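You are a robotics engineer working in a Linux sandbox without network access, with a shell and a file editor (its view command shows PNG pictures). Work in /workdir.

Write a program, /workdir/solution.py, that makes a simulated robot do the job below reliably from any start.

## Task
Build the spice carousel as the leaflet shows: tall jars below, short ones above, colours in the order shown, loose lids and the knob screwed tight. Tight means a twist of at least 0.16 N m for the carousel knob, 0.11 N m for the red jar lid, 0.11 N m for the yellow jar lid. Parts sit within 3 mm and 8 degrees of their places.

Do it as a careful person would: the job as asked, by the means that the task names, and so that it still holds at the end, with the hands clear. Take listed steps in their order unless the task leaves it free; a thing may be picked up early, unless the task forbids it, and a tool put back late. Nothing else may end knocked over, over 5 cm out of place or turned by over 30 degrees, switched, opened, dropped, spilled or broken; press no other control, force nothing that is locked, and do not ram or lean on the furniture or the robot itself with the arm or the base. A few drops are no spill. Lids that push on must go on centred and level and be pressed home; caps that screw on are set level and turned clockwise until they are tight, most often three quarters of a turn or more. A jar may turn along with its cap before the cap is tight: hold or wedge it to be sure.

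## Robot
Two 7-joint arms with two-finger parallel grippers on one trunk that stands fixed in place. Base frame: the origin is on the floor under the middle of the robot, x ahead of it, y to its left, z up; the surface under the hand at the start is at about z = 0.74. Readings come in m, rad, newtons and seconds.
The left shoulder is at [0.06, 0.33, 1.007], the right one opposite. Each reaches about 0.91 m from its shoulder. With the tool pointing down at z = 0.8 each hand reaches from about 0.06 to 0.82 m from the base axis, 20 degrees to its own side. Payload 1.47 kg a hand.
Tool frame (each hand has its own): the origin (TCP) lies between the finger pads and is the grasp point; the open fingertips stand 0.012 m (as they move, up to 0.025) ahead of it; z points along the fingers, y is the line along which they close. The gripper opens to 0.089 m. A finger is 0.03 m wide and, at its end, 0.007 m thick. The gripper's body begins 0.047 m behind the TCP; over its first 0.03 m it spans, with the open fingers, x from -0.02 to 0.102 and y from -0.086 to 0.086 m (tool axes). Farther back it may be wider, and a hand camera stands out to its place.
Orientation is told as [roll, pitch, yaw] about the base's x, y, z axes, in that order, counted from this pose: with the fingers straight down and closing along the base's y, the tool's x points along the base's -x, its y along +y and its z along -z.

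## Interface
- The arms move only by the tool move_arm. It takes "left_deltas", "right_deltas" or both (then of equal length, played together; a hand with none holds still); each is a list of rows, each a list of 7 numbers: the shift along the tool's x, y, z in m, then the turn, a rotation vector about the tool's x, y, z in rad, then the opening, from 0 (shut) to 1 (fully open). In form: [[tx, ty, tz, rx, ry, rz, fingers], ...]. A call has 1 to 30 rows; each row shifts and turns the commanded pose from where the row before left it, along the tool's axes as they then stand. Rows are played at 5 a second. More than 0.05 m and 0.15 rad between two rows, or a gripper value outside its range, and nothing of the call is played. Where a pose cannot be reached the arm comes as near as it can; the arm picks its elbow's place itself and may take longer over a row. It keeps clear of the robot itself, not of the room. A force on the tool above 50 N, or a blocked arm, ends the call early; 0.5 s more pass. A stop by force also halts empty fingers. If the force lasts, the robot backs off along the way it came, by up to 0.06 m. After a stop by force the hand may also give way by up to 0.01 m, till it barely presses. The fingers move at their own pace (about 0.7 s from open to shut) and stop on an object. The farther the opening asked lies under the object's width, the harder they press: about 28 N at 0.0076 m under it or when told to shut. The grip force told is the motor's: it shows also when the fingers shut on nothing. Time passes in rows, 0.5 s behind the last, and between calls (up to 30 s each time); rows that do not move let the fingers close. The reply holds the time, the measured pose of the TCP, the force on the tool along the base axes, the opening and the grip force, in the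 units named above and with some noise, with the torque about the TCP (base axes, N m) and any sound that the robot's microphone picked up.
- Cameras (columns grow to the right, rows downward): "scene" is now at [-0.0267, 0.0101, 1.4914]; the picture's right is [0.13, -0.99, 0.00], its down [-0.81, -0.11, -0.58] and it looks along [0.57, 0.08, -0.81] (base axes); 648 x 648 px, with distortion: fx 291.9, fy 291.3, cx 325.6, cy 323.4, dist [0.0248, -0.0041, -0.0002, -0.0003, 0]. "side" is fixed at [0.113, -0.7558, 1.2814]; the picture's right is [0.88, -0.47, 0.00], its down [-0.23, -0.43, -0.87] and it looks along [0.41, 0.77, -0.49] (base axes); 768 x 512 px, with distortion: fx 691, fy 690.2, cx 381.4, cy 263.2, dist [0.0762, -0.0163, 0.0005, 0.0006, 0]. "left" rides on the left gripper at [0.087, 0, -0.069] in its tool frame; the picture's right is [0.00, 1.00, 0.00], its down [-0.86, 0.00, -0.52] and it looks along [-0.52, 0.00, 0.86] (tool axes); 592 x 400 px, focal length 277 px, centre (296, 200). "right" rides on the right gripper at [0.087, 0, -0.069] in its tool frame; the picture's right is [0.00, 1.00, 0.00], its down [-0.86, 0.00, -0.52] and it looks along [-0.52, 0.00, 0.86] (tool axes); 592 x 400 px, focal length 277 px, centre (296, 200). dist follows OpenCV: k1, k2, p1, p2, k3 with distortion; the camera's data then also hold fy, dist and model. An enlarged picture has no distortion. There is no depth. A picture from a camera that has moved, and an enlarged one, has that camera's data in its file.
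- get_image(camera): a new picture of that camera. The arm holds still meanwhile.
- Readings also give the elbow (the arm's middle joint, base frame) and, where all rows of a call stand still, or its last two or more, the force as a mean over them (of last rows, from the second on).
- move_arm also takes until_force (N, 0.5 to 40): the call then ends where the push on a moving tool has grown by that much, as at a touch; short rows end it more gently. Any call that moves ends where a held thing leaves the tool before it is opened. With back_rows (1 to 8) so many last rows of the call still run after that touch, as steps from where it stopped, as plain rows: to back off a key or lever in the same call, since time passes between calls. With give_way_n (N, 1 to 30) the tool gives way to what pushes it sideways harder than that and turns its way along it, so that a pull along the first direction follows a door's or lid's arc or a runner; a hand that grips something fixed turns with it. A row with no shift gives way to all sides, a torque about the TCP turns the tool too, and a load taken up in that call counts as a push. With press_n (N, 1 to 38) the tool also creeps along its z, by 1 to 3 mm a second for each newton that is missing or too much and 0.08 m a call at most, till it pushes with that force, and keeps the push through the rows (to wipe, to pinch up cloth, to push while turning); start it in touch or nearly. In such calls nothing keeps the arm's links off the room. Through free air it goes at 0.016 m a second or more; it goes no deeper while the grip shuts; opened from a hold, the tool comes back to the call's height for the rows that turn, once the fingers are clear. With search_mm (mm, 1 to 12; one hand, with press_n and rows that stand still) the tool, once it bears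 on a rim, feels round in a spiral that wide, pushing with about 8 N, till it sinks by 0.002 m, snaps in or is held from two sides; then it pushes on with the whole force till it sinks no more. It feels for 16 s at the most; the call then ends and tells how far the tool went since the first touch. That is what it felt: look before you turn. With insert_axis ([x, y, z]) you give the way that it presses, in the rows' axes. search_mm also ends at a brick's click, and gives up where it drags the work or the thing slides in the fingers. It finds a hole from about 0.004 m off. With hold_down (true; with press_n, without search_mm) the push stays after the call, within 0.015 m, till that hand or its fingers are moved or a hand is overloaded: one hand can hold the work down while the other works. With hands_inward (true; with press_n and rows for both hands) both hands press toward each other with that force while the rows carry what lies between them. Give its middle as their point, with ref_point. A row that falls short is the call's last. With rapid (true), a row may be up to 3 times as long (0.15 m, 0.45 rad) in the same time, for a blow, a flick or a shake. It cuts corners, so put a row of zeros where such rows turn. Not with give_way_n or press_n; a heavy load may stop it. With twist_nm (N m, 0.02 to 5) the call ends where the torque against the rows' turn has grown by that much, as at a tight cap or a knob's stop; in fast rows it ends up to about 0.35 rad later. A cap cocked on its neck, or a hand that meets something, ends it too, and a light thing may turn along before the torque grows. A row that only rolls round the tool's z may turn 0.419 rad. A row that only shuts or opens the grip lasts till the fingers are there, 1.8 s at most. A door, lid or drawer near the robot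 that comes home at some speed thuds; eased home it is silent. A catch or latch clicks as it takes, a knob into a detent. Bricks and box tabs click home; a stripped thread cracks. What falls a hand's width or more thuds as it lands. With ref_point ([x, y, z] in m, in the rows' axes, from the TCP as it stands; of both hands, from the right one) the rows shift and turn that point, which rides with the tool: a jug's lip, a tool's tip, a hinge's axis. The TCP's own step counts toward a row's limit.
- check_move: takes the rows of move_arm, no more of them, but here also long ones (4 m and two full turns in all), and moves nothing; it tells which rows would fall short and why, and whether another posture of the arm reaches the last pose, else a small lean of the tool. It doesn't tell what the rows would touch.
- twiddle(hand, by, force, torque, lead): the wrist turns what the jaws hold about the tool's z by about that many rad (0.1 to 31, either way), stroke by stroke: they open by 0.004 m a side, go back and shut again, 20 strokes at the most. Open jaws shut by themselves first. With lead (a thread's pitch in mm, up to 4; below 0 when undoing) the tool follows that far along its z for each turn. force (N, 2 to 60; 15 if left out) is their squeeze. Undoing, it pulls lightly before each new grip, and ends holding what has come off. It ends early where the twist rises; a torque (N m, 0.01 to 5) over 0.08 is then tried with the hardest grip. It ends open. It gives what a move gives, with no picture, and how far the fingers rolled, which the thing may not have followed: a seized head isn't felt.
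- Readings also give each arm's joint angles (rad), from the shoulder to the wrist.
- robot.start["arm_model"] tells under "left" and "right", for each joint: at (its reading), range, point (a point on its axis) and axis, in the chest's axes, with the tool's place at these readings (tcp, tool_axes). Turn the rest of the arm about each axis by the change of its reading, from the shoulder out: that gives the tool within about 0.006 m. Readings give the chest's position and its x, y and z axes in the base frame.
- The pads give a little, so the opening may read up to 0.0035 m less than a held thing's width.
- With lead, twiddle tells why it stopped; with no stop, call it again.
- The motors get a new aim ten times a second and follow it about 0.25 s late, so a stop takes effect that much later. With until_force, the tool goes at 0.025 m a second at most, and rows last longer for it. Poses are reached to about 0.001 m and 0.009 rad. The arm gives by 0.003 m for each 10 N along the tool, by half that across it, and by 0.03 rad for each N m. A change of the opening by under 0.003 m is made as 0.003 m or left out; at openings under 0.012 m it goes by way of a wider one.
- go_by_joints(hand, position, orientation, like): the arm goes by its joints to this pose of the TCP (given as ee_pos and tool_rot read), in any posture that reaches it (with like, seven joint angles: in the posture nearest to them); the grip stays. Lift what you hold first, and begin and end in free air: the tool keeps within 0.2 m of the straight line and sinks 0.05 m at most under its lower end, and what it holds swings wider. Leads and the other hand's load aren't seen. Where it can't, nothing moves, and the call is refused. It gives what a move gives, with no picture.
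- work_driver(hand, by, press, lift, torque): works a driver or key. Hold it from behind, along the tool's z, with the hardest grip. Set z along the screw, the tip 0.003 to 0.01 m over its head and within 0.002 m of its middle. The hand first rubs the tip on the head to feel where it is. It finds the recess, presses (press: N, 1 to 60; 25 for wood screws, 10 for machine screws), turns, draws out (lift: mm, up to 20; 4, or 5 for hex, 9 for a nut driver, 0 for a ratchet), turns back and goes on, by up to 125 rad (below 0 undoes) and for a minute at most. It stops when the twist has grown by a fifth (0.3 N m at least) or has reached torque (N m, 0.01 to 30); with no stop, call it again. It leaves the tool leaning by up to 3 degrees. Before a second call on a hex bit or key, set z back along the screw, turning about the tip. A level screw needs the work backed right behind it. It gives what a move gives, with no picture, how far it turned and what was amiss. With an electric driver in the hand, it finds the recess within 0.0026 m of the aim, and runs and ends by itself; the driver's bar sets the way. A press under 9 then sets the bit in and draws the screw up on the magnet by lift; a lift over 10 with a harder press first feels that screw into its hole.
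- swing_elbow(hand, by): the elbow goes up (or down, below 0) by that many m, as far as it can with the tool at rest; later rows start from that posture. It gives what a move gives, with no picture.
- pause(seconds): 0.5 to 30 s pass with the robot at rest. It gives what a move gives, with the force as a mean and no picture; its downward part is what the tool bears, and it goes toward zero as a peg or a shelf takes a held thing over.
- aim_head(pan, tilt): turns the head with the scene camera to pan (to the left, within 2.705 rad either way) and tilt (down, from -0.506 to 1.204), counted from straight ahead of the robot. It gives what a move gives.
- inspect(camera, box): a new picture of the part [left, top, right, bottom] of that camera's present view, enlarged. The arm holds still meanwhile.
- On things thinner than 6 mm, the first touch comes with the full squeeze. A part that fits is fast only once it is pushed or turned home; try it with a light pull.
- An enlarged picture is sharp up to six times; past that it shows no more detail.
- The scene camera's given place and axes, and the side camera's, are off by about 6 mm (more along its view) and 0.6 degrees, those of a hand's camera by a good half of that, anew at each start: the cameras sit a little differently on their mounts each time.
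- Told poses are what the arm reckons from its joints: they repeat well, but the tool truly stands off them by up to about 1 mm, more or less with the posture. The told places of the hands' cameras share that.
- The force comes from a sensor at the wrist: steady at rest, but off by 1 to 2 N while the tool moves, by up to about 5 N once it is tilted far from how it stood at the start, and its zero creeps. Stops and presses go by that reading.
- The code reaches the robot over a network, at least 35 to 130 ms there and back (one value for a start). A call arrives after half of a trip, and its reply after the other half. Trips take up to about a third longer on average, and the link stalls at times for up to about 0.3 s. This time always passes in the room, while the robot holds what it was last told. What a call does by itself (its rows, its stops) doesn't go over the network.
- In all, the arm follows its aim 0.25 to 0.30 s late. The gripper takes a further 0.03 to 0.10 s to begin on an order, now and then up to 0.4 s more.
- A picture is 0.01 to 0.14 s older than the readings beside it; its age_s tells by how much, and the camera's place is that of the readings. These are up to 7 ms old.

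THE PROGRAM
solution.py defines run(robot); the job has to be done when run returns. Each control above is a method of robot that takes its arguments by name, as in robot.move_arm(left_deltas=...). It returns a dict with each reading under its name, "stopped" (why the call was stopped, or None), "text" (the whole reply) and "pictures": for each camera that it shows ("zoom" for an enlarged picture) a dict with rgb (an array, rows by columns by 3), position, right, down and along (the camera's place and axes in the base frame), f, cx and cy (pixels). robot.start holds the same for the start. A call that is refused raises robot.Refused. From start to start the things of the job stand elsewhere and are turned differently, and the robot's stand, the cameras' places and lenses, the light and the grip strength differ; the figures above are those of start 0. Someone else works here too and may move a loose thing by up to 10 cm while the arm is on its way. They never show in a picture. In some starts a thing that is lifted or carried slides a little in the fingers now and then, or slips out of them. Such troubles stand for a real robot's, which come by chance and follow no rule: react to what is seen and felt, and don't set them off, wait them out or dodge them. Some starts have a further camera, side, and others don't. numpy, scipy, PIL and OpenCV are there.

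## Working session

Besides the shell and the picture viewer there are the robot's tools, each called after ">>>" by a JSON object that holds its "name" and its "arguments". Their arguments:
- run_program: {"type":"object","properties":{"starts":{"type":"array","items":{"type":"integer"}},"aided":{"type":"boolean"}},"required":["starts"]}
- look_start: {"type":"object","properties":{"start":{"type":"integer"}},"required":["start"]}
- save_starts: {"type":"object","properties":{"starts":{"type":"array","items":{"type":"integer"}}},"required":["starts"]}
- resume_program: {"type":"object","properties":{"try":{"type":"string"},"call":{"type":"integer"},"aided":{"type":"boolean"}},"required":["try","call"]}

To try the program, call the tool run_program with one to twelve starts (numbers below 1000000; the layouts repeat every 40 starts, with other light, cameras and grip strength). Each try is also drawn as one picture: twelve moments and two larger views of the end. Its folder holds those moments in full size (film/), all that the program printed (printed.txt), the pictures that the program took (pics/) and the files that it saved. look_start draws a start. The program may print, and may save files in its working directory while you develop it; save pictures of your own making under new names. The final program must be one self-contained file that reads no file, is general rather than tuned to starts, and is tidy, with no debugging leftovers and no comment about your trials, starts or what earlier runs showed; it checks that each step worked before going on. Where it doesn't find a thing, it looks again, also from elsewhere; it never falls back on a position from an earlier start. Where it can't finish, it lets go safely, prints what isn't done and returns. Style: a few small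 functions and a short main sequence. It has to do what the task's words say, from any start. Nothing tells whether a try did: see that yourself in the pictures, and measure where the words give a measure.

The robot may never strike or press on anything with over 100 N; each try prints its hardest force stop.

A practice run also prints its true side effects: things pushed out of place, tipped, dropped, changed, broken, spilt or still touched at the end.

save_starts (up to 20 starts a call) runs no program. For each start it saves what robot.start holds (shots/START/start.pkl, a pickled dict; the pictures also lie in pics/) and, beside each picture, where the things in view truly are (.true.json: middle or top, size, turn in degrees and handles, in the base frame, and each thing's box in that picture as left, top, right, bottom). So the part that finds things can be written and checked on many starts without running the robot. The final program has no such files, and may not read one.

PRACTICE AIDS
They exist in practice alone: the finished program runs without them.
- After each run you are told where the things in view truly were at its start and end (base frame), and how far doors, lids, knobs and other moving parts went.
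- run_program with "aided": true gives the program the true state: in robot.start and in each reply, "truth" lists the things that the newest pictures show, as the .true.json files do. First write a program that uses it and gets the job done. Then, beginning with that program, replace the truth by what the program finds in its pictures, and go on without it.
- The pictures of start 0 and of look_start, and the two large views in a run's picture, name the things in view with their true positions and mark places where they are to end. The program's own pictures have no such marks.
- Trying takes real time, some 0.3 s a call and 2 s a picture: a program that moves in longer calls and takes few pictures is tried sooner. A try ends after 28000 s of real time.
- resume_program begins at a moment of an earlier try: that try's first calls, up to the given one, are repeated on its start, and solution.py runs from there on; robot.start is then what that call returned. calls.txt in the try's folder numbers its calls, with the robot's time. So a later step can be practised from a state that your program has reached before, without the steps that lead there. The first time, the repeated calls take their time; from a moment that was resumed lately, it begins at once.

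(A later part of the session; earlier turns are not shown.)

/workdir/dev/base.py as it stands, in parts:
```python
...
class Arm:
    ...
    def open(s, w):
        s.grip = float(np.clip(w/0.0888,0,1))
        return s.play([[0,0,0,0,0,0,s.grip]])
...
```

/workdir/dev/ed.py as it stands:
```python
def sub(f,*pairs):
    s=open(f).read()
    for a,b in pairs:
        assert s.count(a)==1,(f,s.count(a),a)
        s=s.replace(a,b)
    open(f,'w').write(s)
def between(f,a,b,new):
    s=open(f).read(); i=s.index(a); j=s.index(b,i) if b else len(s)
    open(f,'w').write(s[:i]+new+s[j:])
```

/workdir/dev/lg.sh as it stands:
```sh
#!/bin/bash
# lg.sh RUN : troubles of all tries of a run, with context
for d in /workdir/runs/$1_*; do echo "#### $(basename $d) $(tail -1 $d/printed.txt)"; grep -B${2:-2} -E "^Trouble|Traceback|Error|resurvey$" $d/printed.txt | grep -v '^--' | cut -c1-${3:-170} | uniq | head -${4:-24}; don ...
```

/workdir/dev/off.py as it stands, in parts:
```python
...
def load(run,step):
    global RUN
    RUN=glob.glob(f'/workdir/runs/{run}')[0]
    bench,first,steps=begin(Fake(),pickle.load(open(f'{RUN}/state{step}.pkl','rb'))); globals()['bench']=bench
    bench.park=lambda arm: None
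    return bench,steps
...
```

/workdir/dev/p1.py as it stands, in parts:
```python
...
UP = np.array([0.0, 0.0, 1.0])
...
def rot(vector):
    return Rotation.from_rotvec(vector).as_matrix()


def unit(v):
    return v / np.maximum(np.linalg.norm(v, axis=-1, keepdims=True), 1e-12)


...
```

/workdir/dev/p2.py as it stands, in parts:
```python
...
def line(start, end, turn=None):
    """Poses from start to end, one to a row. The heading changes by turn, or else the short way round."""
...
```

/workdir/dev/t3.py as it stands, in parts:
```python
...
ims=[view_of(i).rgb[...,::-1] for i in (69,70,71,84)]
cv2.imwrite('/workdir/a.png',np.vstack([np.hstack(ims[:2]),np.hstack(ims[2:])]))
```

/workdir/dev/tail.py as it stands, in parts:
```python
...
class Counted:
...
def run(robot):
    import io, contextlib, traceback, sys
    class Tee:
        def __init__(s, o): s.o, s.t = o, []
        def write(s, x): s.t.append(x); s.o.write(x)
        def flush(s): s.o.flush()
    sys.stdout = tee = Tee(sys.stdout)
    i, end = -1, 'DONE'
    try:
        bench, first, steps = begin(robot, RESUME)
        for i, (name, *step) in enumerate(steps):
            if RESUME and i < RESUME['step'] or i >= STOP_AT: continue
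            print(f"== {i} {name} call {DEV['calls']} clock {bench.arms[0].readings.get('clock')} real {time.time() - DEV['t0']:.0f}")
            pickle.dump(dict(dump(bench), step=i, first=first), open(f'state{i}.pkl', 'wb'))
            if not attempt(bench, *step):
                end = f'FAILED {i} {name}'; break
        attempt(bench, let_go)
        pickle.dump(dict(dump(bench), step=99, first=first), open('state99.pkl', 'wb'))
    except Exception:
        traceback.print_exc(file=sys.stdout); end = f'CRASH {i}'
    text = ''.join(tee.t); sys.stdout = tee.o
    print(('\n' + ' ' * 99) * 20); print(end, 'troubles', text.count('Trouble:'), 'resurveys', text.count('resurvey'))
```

>>> {"name": "run_program", "arguments": {"starts": [1,14,27,2,3,24]}}

```text
start 1: the program ran to its end; ended at 1150 s after 837 calls; force stops 0; side effects: none; picture: runs/035_start1/film.png
truly, at the start (base frame, m): carousel foot middle [0.707, -0.098, 0.831], turned -87.0 degrees; glide ring middle [0.46, -0.126, 0.75], turned -3.0 degrees; spacer sleeve middle [0.55, -0.122, 0.781], turned -117.0 degrees; carousel tray middle [0.704, 0.117, 0.761], turned -87.0 degrees; paprika jar middle [0.613, 0.26, 0.787], turned 150.0 degrees; cumin jar middle [0.454, 0.087, 0.787], turned 36.0 degrees; oregano jar middle [0.541, 0.271, 0.788], turned -98.0 degrees; salt jar middle [0.684, 0.253, 0.788], turned -117.0 degrees; pepper jar middle [0.493, 0.172, 0.788], turned -139.0 degrees; garlic jar middle [0.579, 0.091, 0.788], turned -123.0 degrees; carousel tray middle [0.757, -0.33, 0.761], turned 92.0 degrees; chili jar middle [0.598, -0.324, 0.772], turned 99.0 degrees; turmeric jar middle [0.511, -0.456, 0.773], turned 97.0 degrees; coriander jar middle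 [0.584, -0.225, 0.773], turned -114.0 degrees; thyme jar middle [0.575, -0.499, 0.773], turned -84.0 degrees; cloves jar middle [0.482, -0.346, 0.773], turned -29.0 degrees
truly, at the end (base frame, m): carousel foot middle [0.708, -0.097, 0.831], turned -88.0 degrees; glide ring middle [0.708, -0.097, 0.768], turned -37.0 degrees; spacer sleeve middle [0.707, -0.098, 0.838], turned -122.0 degrees; carousel tray middle [0.708, -0.097, 0.788], turned -172.0 degrees; paprika jar middle [0.672, -0.159, 0.805], turned -127.0 degrees; cumin jar middle [0.666, -0.195, 0.767], turned 80.0 degrees; oregano jar middle [0.721, -0.285, 0.767], turned -74.0 degrees; salt jar middle [0.773, -0.179, 0.786], turned -107.0 degrees; pepper jar middle [0.812, -0.053, 0.767], turned 4.0 degrees; garlic jar middle [0.846, 0.21, 0.767], turned -123.0 degrees; carousel tray middle [0.76, -0.334, 0.787], turned 80.0 degrees; chili jar middle [0.598, -0.324, 0.772], turned 99.0 degrees; turmeric jar middle [0.511, -0.456, 0.773], turned 97.0 degrees; coriander jar middle [0.584, -0.225, 0.773], turned -114.0 degrees; thyme jar middle [0.575, -0.499, 0.773], turned -84.0 degrees; cloves jar middle [0.482, -0.346, 0.773], turned -29.0 degrees
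53 -0.4996] [ 0.7043 -0.099   0.7729] [-0.01    0.0037] 2.828
Trouble: the wood tray isn't where it should be
[773/122] resurvey
[797/134]    refit wood tray 0.42 [ 1.9  0.6 -0. ] [ 0.7062 -0.0985  0.7728] [-0.0306 -0.009 ] 2.811
Trouble: the wood tray isn't where it should be
[805/134] resurvey
[829/146]    refit wood tray 0.44 [ 0.9262  0.2653 -0.3388] [ 0.7071 -0.0982  0.7725] [-0.0364 -0.0161] 2.799
Trouble: the wood tray isn't where it should be

                                                                                                   
                                                                                                   
                                                                                                   
                                                                                                   
                                                                                                   
                                                                                                   
                                                                                                   
                                                                                                   
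                                                                                                   
                                                                                                   
                                                                                                   
                                                                                                   
                                                                                                   
                                                                                                   
                                                                                                   
                                                                                                   
                                                                                                   
                                                                                                   
                                                                                                   
                                                                                                   
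FAILED 11 upper tray troubles 6 resurveys 6

start 14: the program ran to its end; ended at 1095 s after 809 calls; force stops 0; side effects: none; picture: runs/035_start14/film.png
truly, at the start (base frame, m): carousel foot middle [0.802, 0.099, 0.831], turned -157.0 degrees; glide ring middle [0.652, 0.106, 0.75], turned -91.0 degrees; spacer sleeve middle [0.559, -0.277, 0.781], turned 167.0 degrees; carousel tray middle [0.858, 0.345, 0.761], turned -114.0 degrees; paprika jar middle [0.596, 0.12, 0.787], turned -99.0 degrees; cumin jar middle [0.559, 0.486, 0.787], turned -43.0 degrees; oregano jar middle [0.624, 0.492, 0.788], turned -91.0 degrees; salt jar middle [0.528, 0.389, 0.788], turned 33.0 degrees; pepper jar middle [0.572, 0.007, 0.788], turned 27.0 degrees; garlic jar middle [0.7, 0.443, 0.788], turned -171.0 degrees; carousel tray middle [0.788, -0.116, 0.761], turned 98.0 degrees; chili jar middle [0.739, -0.314, 0.772], turned -108.0 degrees; turmeric jar middle [0.638, -0.213, 0.773], turned 73.0 degrees; coriander jar middle [0.65, -0.054, 0.773], turned -118.0 degrees; thyme jar middle [0.664, -0.393, 0.77], turned 96.0 degrees; cloves jar middle [0.546, -0.203, 0.773], turned -29.0 degrees
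truly, at the end (base frame, m): carousel foot middle [0.802, 0.099, 0.831], turned -157.0 degrees; glide ring middle [0.802, 0.098, 0.768], turned 61.0 degrees; spacer sleeve middle [0.802, 0.099, 0.837], turned -157.0 degrees; carousel tray middle [0.802, 0.098, 0.787], turned 77.0 degrees; paprika jar middle [0.746, 0.111, 0.818], turned -86.0 degrees; cumin jar middle [0.764, 0.055, 0.818], turned 94.0 degrees; oregano jar middle [0.819, 0.043, 0.819], turned 0.0 degrees; salt jar middle [0.859, 0.087, 0.819], turned -153.0 degrees; pepper jar middle [0.842, 0.141, 0.819], turned -69.0 degrees; garlic jar middle [0.785, 0.154, 0.819], turned -18.0 degrees; carousel tray middle [0.788, -0.115, 0.761], turned 97.0 degrees; chili jar middle [0.739, -0.314, 0.772], turned -108.0 degrees; turmeric jar middle [0.638, -0.213, 0.773], turned 73.0 degrees; coriander jar middle [0.65, -0.054, 0.773], turned -118.0 degrees; thyme jar middle [0.664, -0.393, 0.77], turned 96.0 degrees; cloves jar middle [0.546, -0.203, 0.773], turned -29.0 degrees
the last pose)
[804/143]    check: right hand would fall short: row 14, 15, 16, 17 (row 14: joint 1 at its end (1 is at the shoulder); short by 0.031 m and 0.035 rad; another posture of the arm reaches the last pose)
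[805/143]    check: right hand would fall short: row 16, 17, 18, 19 (row 16: joint 1 at its end (1 is at the shoulder); short by 0.009 m and 0.0 rad; another posture of the arm reaches the last pose)
Trouble: no way to move the wood tray

                                                                                                   
                                                                                                   
                                                                                                   
                                                                                                   
                                                                                                   
                                                                                                   
                                                                                                   
                                                                                                   
                                                                                                   
                                                                                                   
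                                                                                                   
                                                                                                   
                                                                                                   
                                                                                                   
                                                                                                   
                                                                                                   
                                                                                                   
                                                                                                   
                                                                                                   
                                                                                                   
FAILED 11 upper tray troubles 5 resurveys 6

start 27: the program ran to its end; ended at 1134 s after 727 calls; force stops 0; side effects: none; picture: runs/035_start27/film.png
truly, at the start (base frame, m): carousel foot middle [0.784, -0.018, 0.831], turned -70.0 degrees; glide ring middle [0.511, 0.237, 0.75], turned 53.0 degrees; spacer sleeve middle [0.619, -0.033, 0.781], turned -1.0 degrees; carousel tray middle [0.831, 0.274, 0.761], turned 98.0 degrees; paprika jar middle [0.545, 0.424, 0.787], turned 164.0 degrees; cumin jar middle [0.582, 0.25, 0.787], turned 100.0 degrees; oregano jar middle [0.609, 0.334, 0.788], turned 17.0 degrees; salt jar middle [0.681, 0.354, 0.788], turned 4.0 degrees; pepper jar middle [0.618, 0.085, 0.788], turned -140.0 degrees; garlic jar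 middle [0.652, 0.266, 0.788], turned 35.0 degrees; carousel tray middle [0.777, -0.221, 0.761], turned -89.0 degrees; chili jar middle [0.529, -0.014, 0.772], turned -23.0 degrees; turmeric jar middle [0.587, -0.378, 0.773], turned -95.0 degrees; coriander jar middle [0.619, -0.133, 0.773], turned 104.0 degrees; thyme jar middle [0.684, -0.396, 0.773], turned 111.0 degrees; cloves jar middle [0.557, -0.248, 0.773], turned 133.0 degrees
truly, at the end (base frame, m): carousel foot middle [0.784, -0.017, 0.831], turned -70.0 degrees; glide ring middle [0.785, -0.018, 0.768], turned -31.0 degrees; spacer sleeve middle [0.784, -0.018, 0.837], turned 7.0 degrees; carousel tray middle [0.785, -0.018, 0.787], turned 59.0 degrees; paprika jar middle [0.734, 0.013, 0.818], turned 92.0 degrees; cumin jar middle [0.735, -0.047, 0.818], turned 102.0 degrees; oregano jar middle [0.784, -0.076, 0.819], turned 107.0 degrees; salt jar middle [0.834, -0.047, 0.819], turned 136.0 degrees; pepper jar middle [0.835, 0.011, 0.819], turned -177.0 degrees; garlic jar middle [0.785, 0.04, 0.819], turned -42.0 degrees; carousel tray middle [0.776, -0.22, 0.761], turned -106.0 degrees; chili jar middle [0.529, -0.014, 0.772], turned -23.0 degrees; turmeric jar middle [0.587, -0.378, 0.773], turned -95.0 degrees; coriander jar middle [0.619, -0.133, 0.773], turned 104.0 degrees; thyme jar middle [0.684, -0.396, 0.773], turned 111.0 degrees; cloves jar middle [0.557, -0.248, 0.773], turned 133.0 degrees
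    refit wood tray 0.64 [ 0.9596 -0.1159  0.6392] [ 0.7876 -0.0137  0.7685] [-0.0234 -0.0059] 2.62
[709/112]    lowered True [ 0.1  0.3 44.4] [ 0.  -0.4  0.1]
[713/113]    in hand 1.06 [ 0.8 -0.  -2.9] [-0.0081 -0.0718 -0.0063] 0.0232
[713/113]    refit wood tray 0.63 [-0.6924 -0.2997  0.413 ] [ 0.7869 -0.014   0.7689] [-0.0154  0.0028] 2.625
[718/113]    lowered True [-0.2 -2.  42.4] [ 0.9 -1.5 -1.6]
Trouble: the wood tray doesn't go on to its seat

                                                                                                   
                                                                                                   
                                                                                                   
                                                                                                   
                                                                                                   
                                                                                                   
                                                                                                   
                                                                                                   
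                                                                                                   
                                                                                                   
                                                                                                   
                                                                                                   
                                                                                                   
                                                                                                   
                                                                                                   
                                                                                                   
                                                                                                   
                                                                                                   
                                                                                                   
                                                                                                   
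FAILED 11 upper tray troubles 4 resurveys 3

start 2: the program ran to its end; ended at 1437 s after 913 calls; force stops 0; side effects: none; picture: runs/035_start2/film.png
truly, at the start (base frame, m): carousel foot middle [0.674, -0.055, 0.831], turned -89.0 degrees; glide ring middle [0.526, 0.056, 0.75], turned 160.0 degrees; spacer sleeve middle [0.594, 0.083, 0.781], turned -73.0 degrees; carousel tray middle [0.746, 0.172, 0.761], turned 39.0 degrees; paprika jar middle [0.579, 0.22, 0.787], turned 66.0 degrees; cumin jar middle [0.574, 0.146, 0.787], turned 17.0 degrees; oregano jar middle [0.438, 0.344, 0.788], turned 52.0 degrees; salt jar middle [0.531, 0.345, 0.788], turned -165.0 degrees; pepper jar middle [0.451, 0.09, 0.788], turned -22.0 degrees; garlic jar middle [0.456, 0.231, 0.788], turned 156.0 degrees; carousel tray middle [0.686, -0.27, 0.761], turned -89.0 degrees; chili jar middle [0.543, -0.302, 0.772], turned 169.0 degrees; turmeric jar middle [0.479, -0.457, 0.773], turned -150.0 degrees; coriander jar middle [0.424, -0.282, 0.773], turned -12.0 degrees; thyme jar middle [0.62, -0.438, 0.773], turned 71.0 degrees; cloves jar middle [0.457, -0.062, 0.773], turned 49.0 degrees
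truly, at the end (base frame, m): carousel foot middle [0.674, -0.055, 0.831], turned -89.0 degrees; glide ring middle [0.674, -0.055, 0.768], turned -23.0 degrees; spacer sleeve middle [0.674, -0.055, 0.837], turned -112.0 degrees; carousel tray middle [0.674, -0.055, 0.787], turned -129.0 degrees; paprika jar middle [0.63, -0.019, 0.818], turned 38.0 degrees; cumin jar middle [0.461, -0.14, 0.767], turned 2.0 degrees; oregano jar middle [0.664, -0.112, 0.819], turned -146.0 degrees; salt jar middle [0.718, -0.093, 0.819], turned -24.0 degrees; pepper jar middle [0.729, -0.035, 0.819], turned 135.0 degrees; garlic jar middle [0.684, 0.001, 0.819], turned 44.0 degrees; carousel tray middle [0.674, -0.055, 0.887], turned 111.0 degrees; chili jar middle [0.628, -0.019, 0.903], turned 2.0 degrees; turmeric jar middle [0.62, -0.076, 0.904], turned 132.0 degrees; coriander jar middle [0.666, -0.112, 0.904], turned -159.0 degrees; thyme jar middle [0.719, -0.09, 0.904], turned -14.0 degrees; cloves jar middle [0.728, -0.033, 0.904], turned -146.0 degrees
s end (1 is at the shoulder); short by 0.016 m and 0.087 rad; another posture of the
[900/151]    check: left hand would fall short: row 7, 8, 9, 10, 11, 12, 13, 14, 15, 16, 17 (row 7: joint 5, 6 at its end (1 is at the shoulder); short by 0.011 m and 0.052 rad; another posture of the arm reaches the las
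[902/151] take wood knob [0.4398 0.0024 0.7598] right hold 0 head -1.42 0.52 cost 0.2 0.0
Trouble: the hand met something on its way down to the wood knob

                                                                                                   
                                                                                                   
                                                                                                   
                                                                                                   
                                                                                                   
                                                                                                   
                                                                                                   
                                                                                                   
                                                                                                   
                                                                                                   
                                                                                                   
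                                                                                                   
                                                                                                   
                                                                                                   
                                                                                                   
                                                                                                   
                                                                                                   
                                                                                                   
                                                                                                   
                                                                                                   
FAILED 20 knob troubles 5 resurveys 4

start 3: the program ran to its end; ended at 1696 s after 999 calls; force stops 0; side effects: none; picture: runs/035_start3/film.png
truly, at the start (base frame, m): carousel foot middle [0.61, 0.053, 0.831], turned -90.0 degrees; glide ring middle [0.479, 0.234, 0.75], turned -96.0 degrees; spacer sleeve middle [0.596, 0.184, 0.781], turned 90.0 degrees; carousel tray middle [0.636, 0.355, 0.761], turned -16.0 degrees; paprika jar middle [0.489, 0.363, 0.787], turned -77.0 degrees; cumin jar middle [0.48, 0.173, 0.787], turned 95.0 degrees; oregano jar middle [0.368, 0.322, 0.788], turned -42.0 degrees; salt jar middle [0.673, 0.196, 0.788], turned -30.0 degrees; pepper jar middle [0.361, 0.203, 0.788], turned -79.0 degrees; garlic jar middle [0.432, 0.541, 0.778], turned 63.0 degrees; carousel tray middle [0.618, -0.176, 0.761], turned -84.0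 degrees; chili jar middle [0.48, -0.147, 0.772], turned 95.0 degrees; turmeric jar middle [0.377, -0.362, 0.773], turned 105.0 degrees; coriander jar middle [0.48, -0.067, 0.773], turned -117.0 degrees; thyme jar middle [0.488, -0.4, 0.771], turned -121.0 degrees; cloves jar middle [0.38, -0.188, 0.773], turned 59.0 degrees
truly, at the end (base frame, m): carousel foot middle [0.61, 0.052, 0.831], turned -90.0 degrees; glide ring middle [0.611, 0.052, 0.768], turned 3.0 degrees; spacer sleeve middle [0.61, 0.053, 0.837], turned 97.0 degrees; carousel tray middle [0.611, 0.052, 0.787], turned 110.0 degrees; paprika jar middle [0.556, 0.032, 0.818], turned 15.0 degrees; cumin jar middle [0.601, -0.006, 0.818], turned -159.0 degrees; oregano jar middle [0.655, 0.014, 0.819], turned 81.0 degrees; salt jar middle [0.666, 0.071, 0.819], turned -167.0 degrees; pepper jar middle [0.622, 0.11, 0.819], turned 128.0 degrees; garlic jar middle [0.567, 0.089, 0.819], turned 50.0 degrees; carousel tray middle [0.61, 0.052, 0.887], turned 50.0 degrees; chili jar middle [0.556, 0.033, 0.903], turned -74.0 degrees; turmeric jar middle [0.601, -0.006, 0.904], turned -92.0 degrees; coriander jar middle [0.654, 0.014, 0.904], turned 5.0 degrees; thyme jar middle [0.665, 0.07, 0.904], turned 173.0 degrees; cloves jar middle [0.619, 0.109, 0.904], turned -158.0 degrees
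0.0039] -2.797
[975/148]    stroke 37.13 True -0.175 [ 0.9 -0.6  0.1] 0.0328 0.9651
[989/148]    stroke 37.48 True 0.272 [ 0.4  2.8 -3.5] 0.032 0.9659
[990/148] tight after 37.48
== 21 last check of the colours call 993 clock 1685.0 real 1148
[995/149]    refit wood tray 0.73 [ 0.8 -1.7  0.8] [0.6111 0.0514 0.7729] [ 0.0033 -0.0171] -2.806
[995/149]    refit wood tray 0.81 [ 0.3514 -1.4903 -0.7142] [0.6108 0.0513 0.8717] [0.004  0.0071] -2.809
[995/149] offset 0.004

                                                                                                   
                                                                                                   
                                                                                                   
                                                                                                   
                                                                                                   
                                                                                                   
                                                                                                   
                                                                                                   
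                                                                                                   
                                                                                                   
                                                                                                   
                                                                                                   
                                                                                                   
                                                                                                   
                                                                                                   
                                                                                                   
                                                                                                   
                                                                                                   
                                                                                                   
                                                                                                   
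DONE troubles 3 resurveys 3

start 24: the program ran to its end; ended at 1528 s after 923 calls; force stops 0; side effects: none; picture: runs/035_start24/film.png
truly, at the start (base frame, m): carousel foot middle [0.735, 0.112, 0.831], turned -90.0 degrees; glide ring middle [0.593, 0.231, 0.75], turned -113.0 degrees; spacer sleeve middle [0.829, -0.082, 0.781], turned -81.0 degrees; carousel tray middle [0.746, 0.315, 0.761], turned -177.0 degrees; paprika jar middle [0.614, 0.367, 0.787], turned 163.0 degrees; cumin jar middle [0.526, 0.095, 0.787], turned 72.0 degrees; oregano jar middle [0.667, 0.449, 0.788], turned 84.0 degrees; salt jar middle [0.546, 0.527, 0.788], turned 89.0 degrees; pepper jar middle [0.644, 0.619, 0.761], turned 176.0 degrees; garlic jar middle [0.533, 0.363, 0.788], turned -30.0 degrees; carousel tray middle [0.759, -0.22, 0.761], turned -171.0 degrees; chili jar middle [0.607, -0.089, 0.772], turned 95.0 degrees; turmeric jar middle [0.488, -0.235, 0.773], turned 113.0 degrees; coriander jar middle [0.544, 0.022, 0.773], turned -133.0 degrees; thyme jar middle [0.619, -0.295, 0.773], turned 56.0 degrees; cloves jar middle [0.485, -0.132, 0.773], turned -136.0 degrees
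truly, at the end (base frame, m): carousel foot middle [0.735, 0.112, 0.831], turned -90.0 degrees; glide ring middle [0.736, 0.112, 0.768], turned -155.0 degrees; spacer sleeve middle [0.735, 0.112, 0.837], turned -77.0 degrees; carousel tray middle [0.736, 0.111, 0.787], turned 165.0 degrees; paprika jar middle [0.679, 0.096, 0.818], turned 170.0 degrees; cumin jar middle [0.72, 0.055, 0.818], turned 101.0 degrees; oregano jar middle [0.776, 0.071, 0.819], turned 0.0 degrees; salt jar middle [0.792, 0.126, 0.819], turned -9.0 degrees; pepper jar middle [0.75, 0.167, 0.819], turned -108.0 degrees; garlic jar middle [0.695, 0.153, 0.819], turned -67.0 degrees; carousel tray middle [0.735, 0.111, 0.887], turned 163.0 degrees; chili jar middle [0.679, 0.099, 0.903], turned 86.0 degrees; turmeric jar middle [0.718, 0.057, 0.904], turned 63.0 degrees; coriander jar middle [0.775, 0.07, 0.904], turned 152.0 degrees; thyme jar middle [0.791, 0.125, 0.904], turned 56.0 degrees; cloves jar middle [0.751, 0.167, 0.904], turned -142.0 degrees
373  0.025 ] -2.878
[906/121]    refit white short jar 0.83 [ 0.0891 -1.2984  1.3065] [0.6958 0.1503 0.8728] [-0.0286  0.0218] -2.879
[917/122]    refit wood tray 0.9 [-0.5137  0.7818  0.4673] [0.7355 0.1114 0.8685] [-0.0202  0.0284] -2.902
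[919/123]    refit wood tray 0.74 [ 2.5 -0.3 -0.2] [0.7383 0.1107 0.7684] [-0.0396  0.0475] -2.904
[919/123]    refit wood tray 0.82 [ 1.4258 -0.2063  0.5173] [0.7369 0.1112 0.869 ] [-0.0063  0.0271] -2.915
[919/123] offset 0.011

                                                                                                   
                                                                                                   
                                                                                                   
                                                                                                   
                                                                                                   
                                                                                                   
                                                                                                   
                                                                                                   
                                                                                                   
                                                                                                   
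                                                                                                   
                                                                                                   
                                                                                                   
                                                                                                   
                                                                                                   
                                                                                                   
                                                                                                   
                                                                                                   
                                                                                                   
                                                                                                   
DONE troubles 0 resurveys 1
```

```bash
cd /workdir/dev; python3 - <<'P'
from ed import *
sub('tail.py',("        def write(s, x): s.t.append(x); s.o.write(x)\n        def flush(s): s.o.flush()","        def write(s, x): s.t.append(x); open('log.txt', 'a').write(x)\n        def flush(s): pass"),
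("    print(('\\n' + ' ' * 99) * 20); print(end, 'troubles', text.count('Trouble:'), 'resurveys', text.count('resurvey'))",
 "    end += f\" troubles {text.count('Trouble:')} resurveys {text.count('resurvey')}\"; print(end); open('log.txt', 'a').write(end + '\\n')"))
P
for d in ../runs/035_*; do grep -v '^ *$' $d/printed.txt > $d/log.txt; done; sed -i 's/printed.txt/log.txt/g' lg.sh; ./lg.sh 035 2 150 16 | grep -v "^\[[0-9/]*\] resurvey" | head -90
```

```text
#### 035_start1 FAILED 11 upper tray troubles 6 resurveys 6
[132/28] take black tall jar [0.4928 0.1722 0.788 ] left hold 3 head -0.26 -1.67 cost 0.0 0.18
[134/29]    strayed? wood knob 0.22 0.26
   ! 215 left ['(row 1: the arm is stretched; short by 0.024 m and 0.105 rad)']
   ! 216 left ['(row 1: the arm is stretched; short by 0.024 m and 0.105 rad)']
Trouble: the left arm falls short
[404/69]    refit wood tray 0.75 [ 0.3223  0.6015 -1.4417] [ 0.7077 -0.0969  0.7701] [-0.0537 -0.024 ] -2.711
[404/69]    refit blue tall jar 0.29 [-0.5183  0.0096  0.05  ] [ 0.7596 -0.0728  0.7786] [-0.0709 -0.0214] -0.356
Trouble: the blue tall jar isn't where it should be
[731/110]    in hand 1.1 [-0.1486  0.3504  0.5241] [-0.0016  0.0011 -0.0013] 0.0249
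[731/110]    refit wood tray 0.28 [-1.7  0.1  0.4] [ 0.7028 -0.0991  0.7734] [0.0046 0.0066] 2.847
Trouble: the wood tray isn't where it should be
[765/122]    refit wood tray 0.38 [ 1.5756  0.0753 -0.4996] [ 0.7043 -0.099   0.7729] [-0.01    0.0037] 2.828
#### 035_start14 FAILED 11 upper tray troubles 5 resurveys 6
[109/25] costs green 2.00 yellow 0.83 white 0.31 red 1.18 black 0.31
[110/25] take white tall jar [0.6998 0.4442 0.788 ] left hold 1 head 0.0 -0.13 cost 0.0 0.06
[300/63] take yellow lid [0.667  0.2612 0.753 ] left hold 1 head 0.0 -0.02 cost 0.0 0
[302/64]    confirm yellow lid 0.06 [-0.3182 -0.9999  0.0001] 0.0 white
   ! 537 right ['(row 1: joint 1 at its end (1 is at the shoulder); short by 0.018 m and 0.0 rad)']
   ! 538 right ['(row 1: joint 1 at its end (1 is at the shoulder); short by 0.018 m and 0.0 rad)']
Trouble: the right arm falls short
   ! 605 right ['(row 1: joint 1 at its end (1 is at the shoulder); short by 0.028 m and 0.035 rad)']
   ! 606 right ['(row 1: joint 1 at its end (1 is at the shoulder); short by 0.028 m and 0.035 rad)']
Trouble: the right arm falls short
[674/119]    check: right hand would fall short: row 14, 15, 16, 17 (row 14: joint 1 at its end (1 is at the shoulder); short by 0.031 m and 0.035 rad
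[675/119]    check: right hand would fall short: row 16, 17, 18, 19 (row 16: joint 1 at its end (1 is at the shoulder); short by 0.009 m and 0.0 rad; 
#### 035_start2 FAILED 20 knob troubles 5 resurveys 4
== 1 lower tray call 49 clock 95.4 real 126
[51/16] take wood tray [0.7459 0.1723 0.761 ] left hold 0 head -0.1 -0.26 cost 0.0 0.46
Trouble: the left arm was stopped: stopped in row 2 (left hand): the held thing left the tool; the commanded pose is now the measured one
   ! 789 left ['(row 1: joint 6 at its end (1 is at the shoulder); short by 0.004 m and 0.087 rad)']
   ! 790 left ['(row 1: joint 5, 6 at its end (1 is at the shoulder); short by 0.005 m and 0.087 rad)']
Trouble: the left arm falls short
   ! 792 left ['(row 1: joint 5, 6 at its end (1 is at the shoulder); short by 0.009 m and 0.0 rad)']
[818/121]    confirm wood knob 0.46 [-3.5 -0.1 -2.1] 1.47 wood
[820/121] take wood knob [0.4394 0.0024 0.7603] right hold 0 head -1.42 0.52 cost 0.2 0.0
Trouble: the hand met something on its way down to the wood knob
[859/136]    check: left hand would fall short: row 7, 8, 9, 10, 11, 12, 13, 14, 15, 16, 17 (row 7: joint 6 at its end (1 is at the shoulder); short b
[861/136] take wood knob [0.4394 0.0025 0.76  ] right hold 0 head -1.42 0.52 cost 0.2 0.0
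Trouble: the hand met something on its way down to the wood knob
#### 035_start24 DONE troubles 0 resurveys 1
[106/25] take red open tall jar [0.6145 0.3667 0.787 ] left hold 0 head 0.0 0.4 cost 0.0 0.09
[109/26]    strayed? wood knob 0.19 0.34
#### 035_start27 FAILED 11 upper tray troubles 4 resurveys 3
[482/62]    refit wood tray 0.6 [-0.1  1.8 -0.9] [ 0.7867 -0.013   0.7661] [-0.0167 -0.0079] 2.625
[487/62]    lowered True [ 0.3  0.6 43.4] [-0.3  0.1  0.1]
Trouble: the wood tray doesn't go on to its seat
[560/79]    refit wood tray 0.66 [ 0.3018  1.3805 -0.5573] [ 0.7865 -0.0117  0.7659] [-0.0192 -0.0153] 2.628
[565/79]    lowered True [ 0.1  0.6 44.2] [ 0.3 -0.1  0. ]
Trouble: the wood tray doesn't go on to its seat
[637/96]    refit wood tray 0.62 [-0.3725  0.2228 -0.164 ] [ 0.7863 -0.0126  0.7661] [-0.0129 -0.0021] 2.631
[642/96]    lowered True [-0.3 -0.3 44.6] [-0.4 -0.2  0.3]
Trouble: the wood tray doesn't go on to its seat
[713/113]    refit wood tray 0.63 [-0.6924 -0.2997  0.413 ] [ 0.7869 -0.014   0.7689] [-0.0154  0.0028] 2.625
[718/113]    lowered True [-0.2 -2.  42.4] [ 0.9 -1.5 -1.6]
Trouble: the wood tray doesn't go on to its seat
#### 035_start3 DONE troubles 3 resurveys 3
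   ! 237 right ['(row 1: joint 1 at its end (1 is at the shoulder); short by 0.009 m and 0.0 rad)']
   ! 238 right ['(row 1: joint 1 at its end (1 is at the shoulder); short by 0.009 m and 0.017 rad)']
Trouble: the right arm falls short
   ! 537 right ['(row 1: joint 1 at its end (1 is at the shoulder); short by 0.017 m and 0.0 rad)']
   ! 538 right ['(row 1: joint 1 at its end (1 is at the shoulder); short by 0.016 m and 0.0 rad)']
Trouble: the right arm falls short
   ! 605 right ['(row 1: joint 1 at its end (1 is at the shoulder); short by 0.026 m and 0.0 rad)']
   ! 606 right ['(row 1: joint 1 at its end (1 is at the shoulder); short by 0.026 m and 0.0 rad)']
Trouble: the right arm falls short
```

```bash
cd /workdir/dev; cat > j.py <<'P'
import numpy as np,glob,sys
import matplotlib; matplotlib.use('Agg'); import matplotlib.pyplot as plt
fs=[f'/workdir/runs/{r}/joints.txt' for r in sys.argv[1:]]
fig,ax=plt.subplots(len(fs),2,figsize=(16,2.6*len(fs)),squeeze=False)
for i,f in enumerate(fs):
    J=np.loadtxt(f)
    for a in (0,1):
        q=J[:,1+16*a:8+16*a]
        for k in (0,1,2,4,5): ax[i,a].plot(J[:,0],q[:,k],label=f'J{k+1}',lw=.8)
        ax[i,a].set_ylim(-3.2,3.2); ax[i,a].set_title(f[14:-11]+' '+'LR'[a],fontsize=8)
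ax[0,0].legend(fontsize=7); plt.tight_layout(); plt.savefig('/workdir/a.png',dpi=80)
P
python3 j.py 035_start14 035_start3 035_start2 035_start24 || echo nompl
```

```text
nomplTraceback (most recent call last):
  File "/workdir/dev/j.py", line 2, in <module>
    import matplotlib; matplotlib.use('Agg'); import matplotlib.pyplot as plt
    ^^^^^^^^^^^^^^^^^
ModuleNotFoundError: No module named 'matplotlib'
```

View /workdir/a.png

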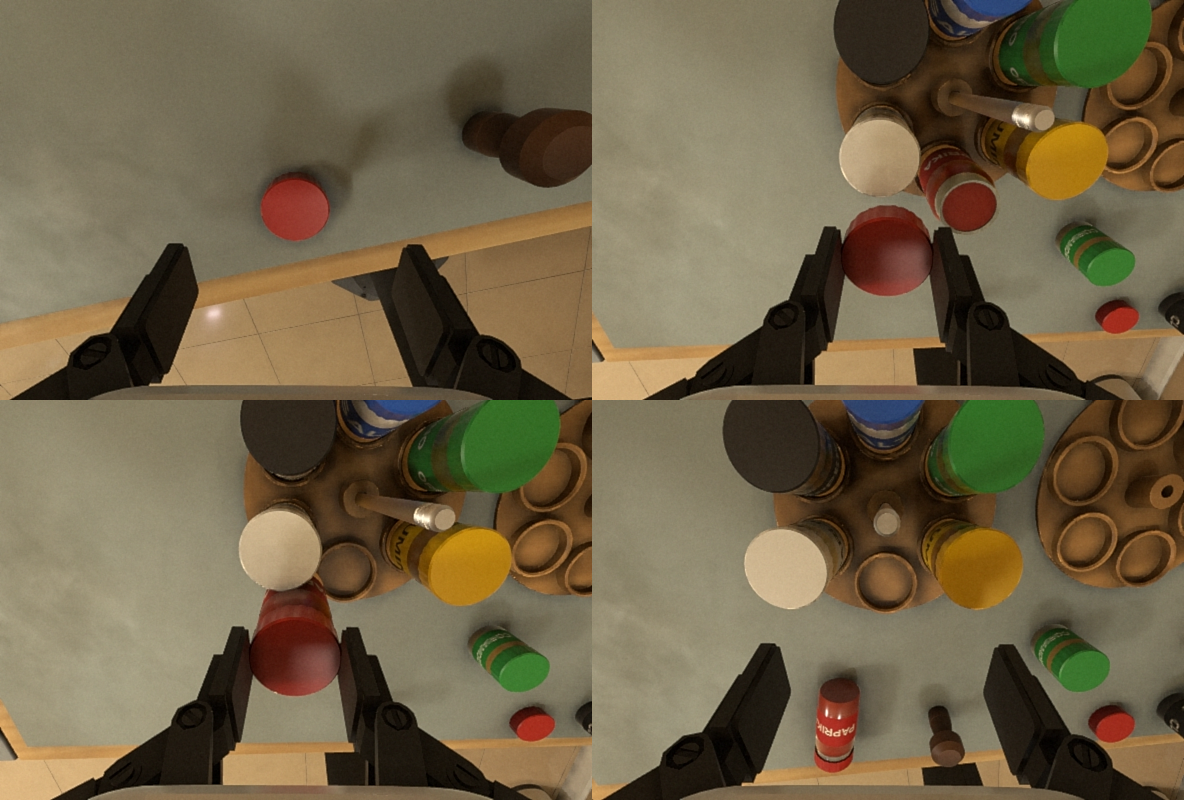

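```bash
cd /workdir/dev; cat > j.py <<'P'
import numpy as np,sys,cv2
rows=[]
for r in sys.argv[1:]:
    J=np.loadtxt(f'/workdir/runs/{r}/joints.txt'); ims=[]
    for a in (0,1):
        im=np.full((170,600,3),255,np.uint8); cv2.line(im,(0,85),(600,85),(200,200,200)); cv2.rectangle(im,(0,0),(599,169),(0,0,0))
        for k,c in ((0,(0,0,255)),(1,(0,160,0)),(2,(255,0,0)),(4,(200,0,200)),(5,(0,160,200))):
            cv2.polylines(im,[np.int32(np.c_[J[:,0]*0.58,85-26*J[:,1+16*a+k]])],False,c)
        cv2.putText(im,r+' '+'LR'[a],(3,165),0,.35,(0,0,0)); ims.append(im)
    rows.append(np.hstack(ims))
cv2.imwrite('/workdir/a.png',np.vstack(rows))
P
python3 j.py 035_start14 035_start3 035_start2 035_start24
```

```text
(no output)
```

View /workdir/a.png

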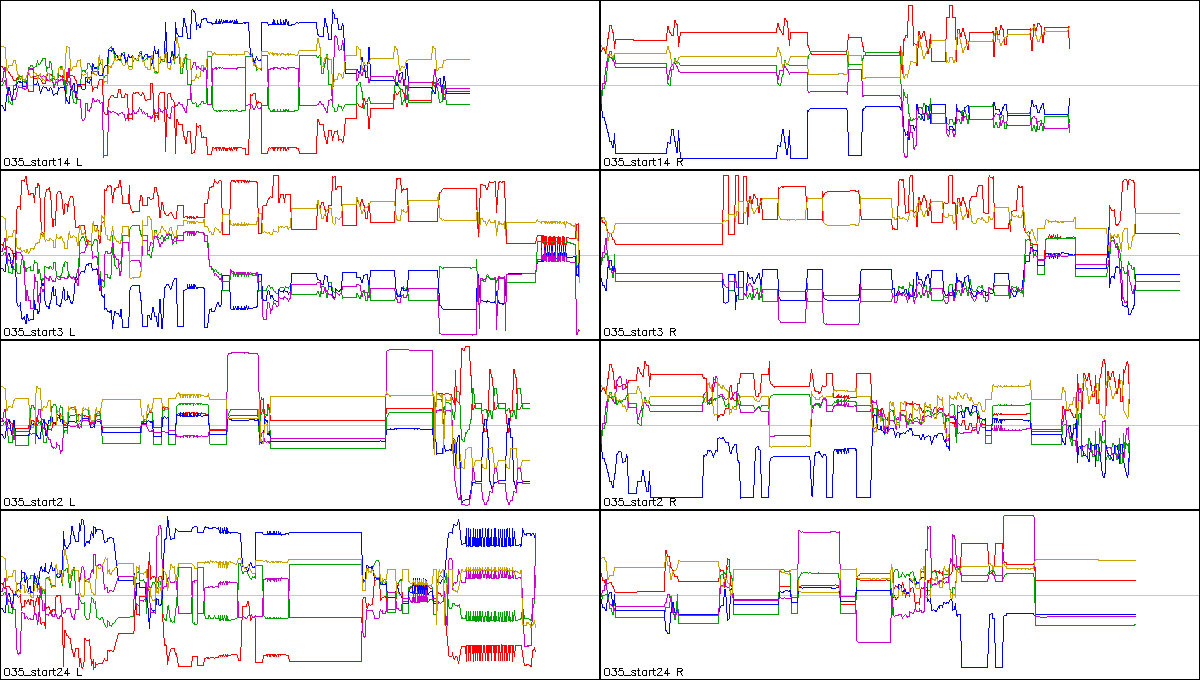

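```bash
cd /workdir/dev; cat > k.py <<'P'
from off import *
S0=pickle.load(open('/workdir/shots/0/start.pkl','rb'))
def fk(name,q):
    m=S0['arm_model'][name]; R,p=np.eye(3),np.zeros(3); pts=[]
    for a,pt,ax,qq in zip(m['at'],np.array(m['point']),np.array(m['axis']),q):
        pts.append(p+R@pt); Q=rot(ax*(qq-a)); p,R=p+R@(pt-Q@pt),R@Q
    return np.array(pts)+1.007*UP,p+R@m['tcp']+1.007*UP,R@np.array(m['tool_axes']).T
if __name__=='__main__':
  for name in ('left','right'):
    P,t,R=fk(name,np.zeros(7)); print(name,'zero',P[3],P[4],P[6],t,R.round(2).tolist())
  for r,a,lo,hi in (('035_start14',1,505,540),('035_start3',0,20,62)):
    J=np.loadtxt(f'/workdir/runs/{r}/joints.txt'); last=None
    for row in J[(J[:,0]>lo)&(J[:,0]<hi)]:
        q=row[1+16*a:8+16*a]; P,t,R=fk(('left','right')[a],q)
        if last is not None and abs(q-last).max()<.12: continue
        last=q; w=unit(P[4]-P[0]); e=P[3]-P[0]; up=unit(UP-w[2]*w)
        print(int(row[0]),q.round(1),t.round(2),'swivel',round(np.arctan2(np.cross(up,e)@w,up@e),2),'err',round(np.linalg.norm(t-row[8+16*a:11+16*a]),4))
  sw=[]
  for f in glob.glob('/workdir/runs/035*/joints.txt'):
    for row in np.loadtxt(f)[::3]:
        a=int(row[-2]); P,t,R=fk(('left','right')[a],row[1+16*a:8+16*a]); w=unit(P[4]-P[0]); e=P[3]-P[0]; up=unit(UP-w[2]*w)
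        sw.append(np.arctan2(np.cross(up,e)@w,up@e)*(1-2*a))
  print(np.percentile(sw,[1,10,25,50,75,90,99]))
P
python3 k.py
```

```text
left zero [0.1125 0.33   1.3   ] [0.035  0.33   1.6425] [-0.0409  0.33    1.7395] [-0.0409  0.3299  1.8892] [[-1.0, 0.0, 0.0], [-0.0, -1.0, -0.0], [0.0, -0.0, 1.0]]
right zero [ 0.1125 -0.3301  1.3   ] [ 0.035  -0.33    1.6425] [-0.041  -0.33    1.7395] [-0.0411 -0.33    1.8893] [[-1.0, 0.0, -0.0], [-0.0, -1.0, -0.0], [-0.0, -0.0, 1.0]]
506 [ 1.1  1.2 -0.8  1.2 -0.4  0.3 -1.7] [0.73 0.11 0.82] swivel -0.76 err 0.0019
518 [ 1.5  1.  -0.9  1.6 -0.5  0.3 -1.6] [0.64 0.12 0.88] swivel -0.74 err 0.001
520 [ 0.7 -0.9 -0.8  2.3 -0.6  1.3  0. ] [ 0.4  -0.45  1.04] swivel 0.92 err 0.0007
521 [ 0.4 -1.1 -0.7  2.4 -0.7  1.2  0.3] [ 0.36 -0.54  1.07] swivel 1.07 err 0.001
523 [ 1.7 -0.2 -1.7  2.4 -2.5  0.3  2.4] [ 0.55 -0.28  0.88] swivel 0.18 err 0.0006
525 [ 1.7 -0.3 -1.7  2.4 -2.7  0.2  2.4] [ 0.55 -0.28  0.88] swivel 0.32 err 0.0008
526 [ 1.9 -0.5 -1.9  2.5 -2.8  0.4  2.3] [ 0.55 -0.28  0.83] swivel 0.46 err 0.0006
532 [ 3.1 -1.1 -2.1  1.1 -1.3  0.6  0.6] [0.8  0.06 1.01] swivel 0.9 err 0.0005
535 [ 3.1 -1.4 -1.5  1.  -1.8  0.9  0.5] [0.8  0.08 1.02] swivel 1.49 err 0.0008
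21 [ 0.2 -0.7 -0.5  2.6 -0.3  0.7 -0. ] [0.45 0.46 1.05] swivel -0.41 err 0.0007
23 [-0.1 -0.   0.1  1.9 -0.6  1.   1.3] [0.6  0.42 1.05] swivel 0.0 err 0.0005
29 [ 1.7 -0.6 -1.7  2.6  0.1  0.4 -1.6] [0.48 0.24 0.83] swivel -0.6 err 0.001
31 [ 1.9 -0.7 -2.   2.6  0.1  0.2 -1.6] [0.48 0.24 0.77] swivel -0.64 err 0.0008
36 [ 1.8 -0.6 -1.8  2.6  0.1  0.3 -1.6] [0.48 0.24 0.8 ] swivel -0.62 err 0.0007
37 [ 2.8 -0.2 -2.5  2.2 -0.   0.1 -0.2] [0.61 0.1  0.95] swivel -0.1 err 0.0013
40 [ 2.8 -0.2 -2.4  2.1 -0.3  0.2  0.2] [0.61 0.05 0.97] swivel -0.15 err 0.0016
41 [ 2.9 -0.2 -2.4  2.1 -0.5  0.2  0.3] [0.61 0.05 0.95] swivel -0.17 err 0.0011
44 [ 3.  -0.6 -2.6  2.  -1.8  0.1  1.4] [0.61 0.05 0.81] swivel -0.28 err 0.0016
46 [ 2.7 -0.5 -2.3  2.1 -1.4  0.2  1. ] [0.61 0.06 0.88] swivel -0.38 err 0.0016
50 [ 2.3 -0.5 -2.5  2.1 -1.7  0.1  1.4] [0.63 0.36 0.84] swivel -0.27 err 0.0008
52 [ 2.3 -0.4 -2.5  2.1 -1.8  0.2  1.5] [0.63 0.36 0.84] swivel -0.27 err 0.0006
53 [ 2.4 -0.6 -2.5  2.1 -2.   0.2  1.8] [0.63 0.36 0.79] swivel -0.35 err 0.0005
58 [ 2.3 -0.5 -2.5  2.1 -1.9  0.2  1.6] [0.63 0.35 0.82] swivel -0.3 err 0.0009
59 [ 2.  -0.2 -1.8  2.3 -0.8  0.2  0.6] [0.61 0.17 0.97] swivel -0.22 err 0.0007
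61 [ 2.6 -0.3 -2.   2.1 -0.9  0.4  0.9] [0.61 0.05 0.98] swivel -0.27 err 0.0008
[-1.9812 -1.2637 -0.5162 -0.0405  0.4798  0.775   1.2949]
```

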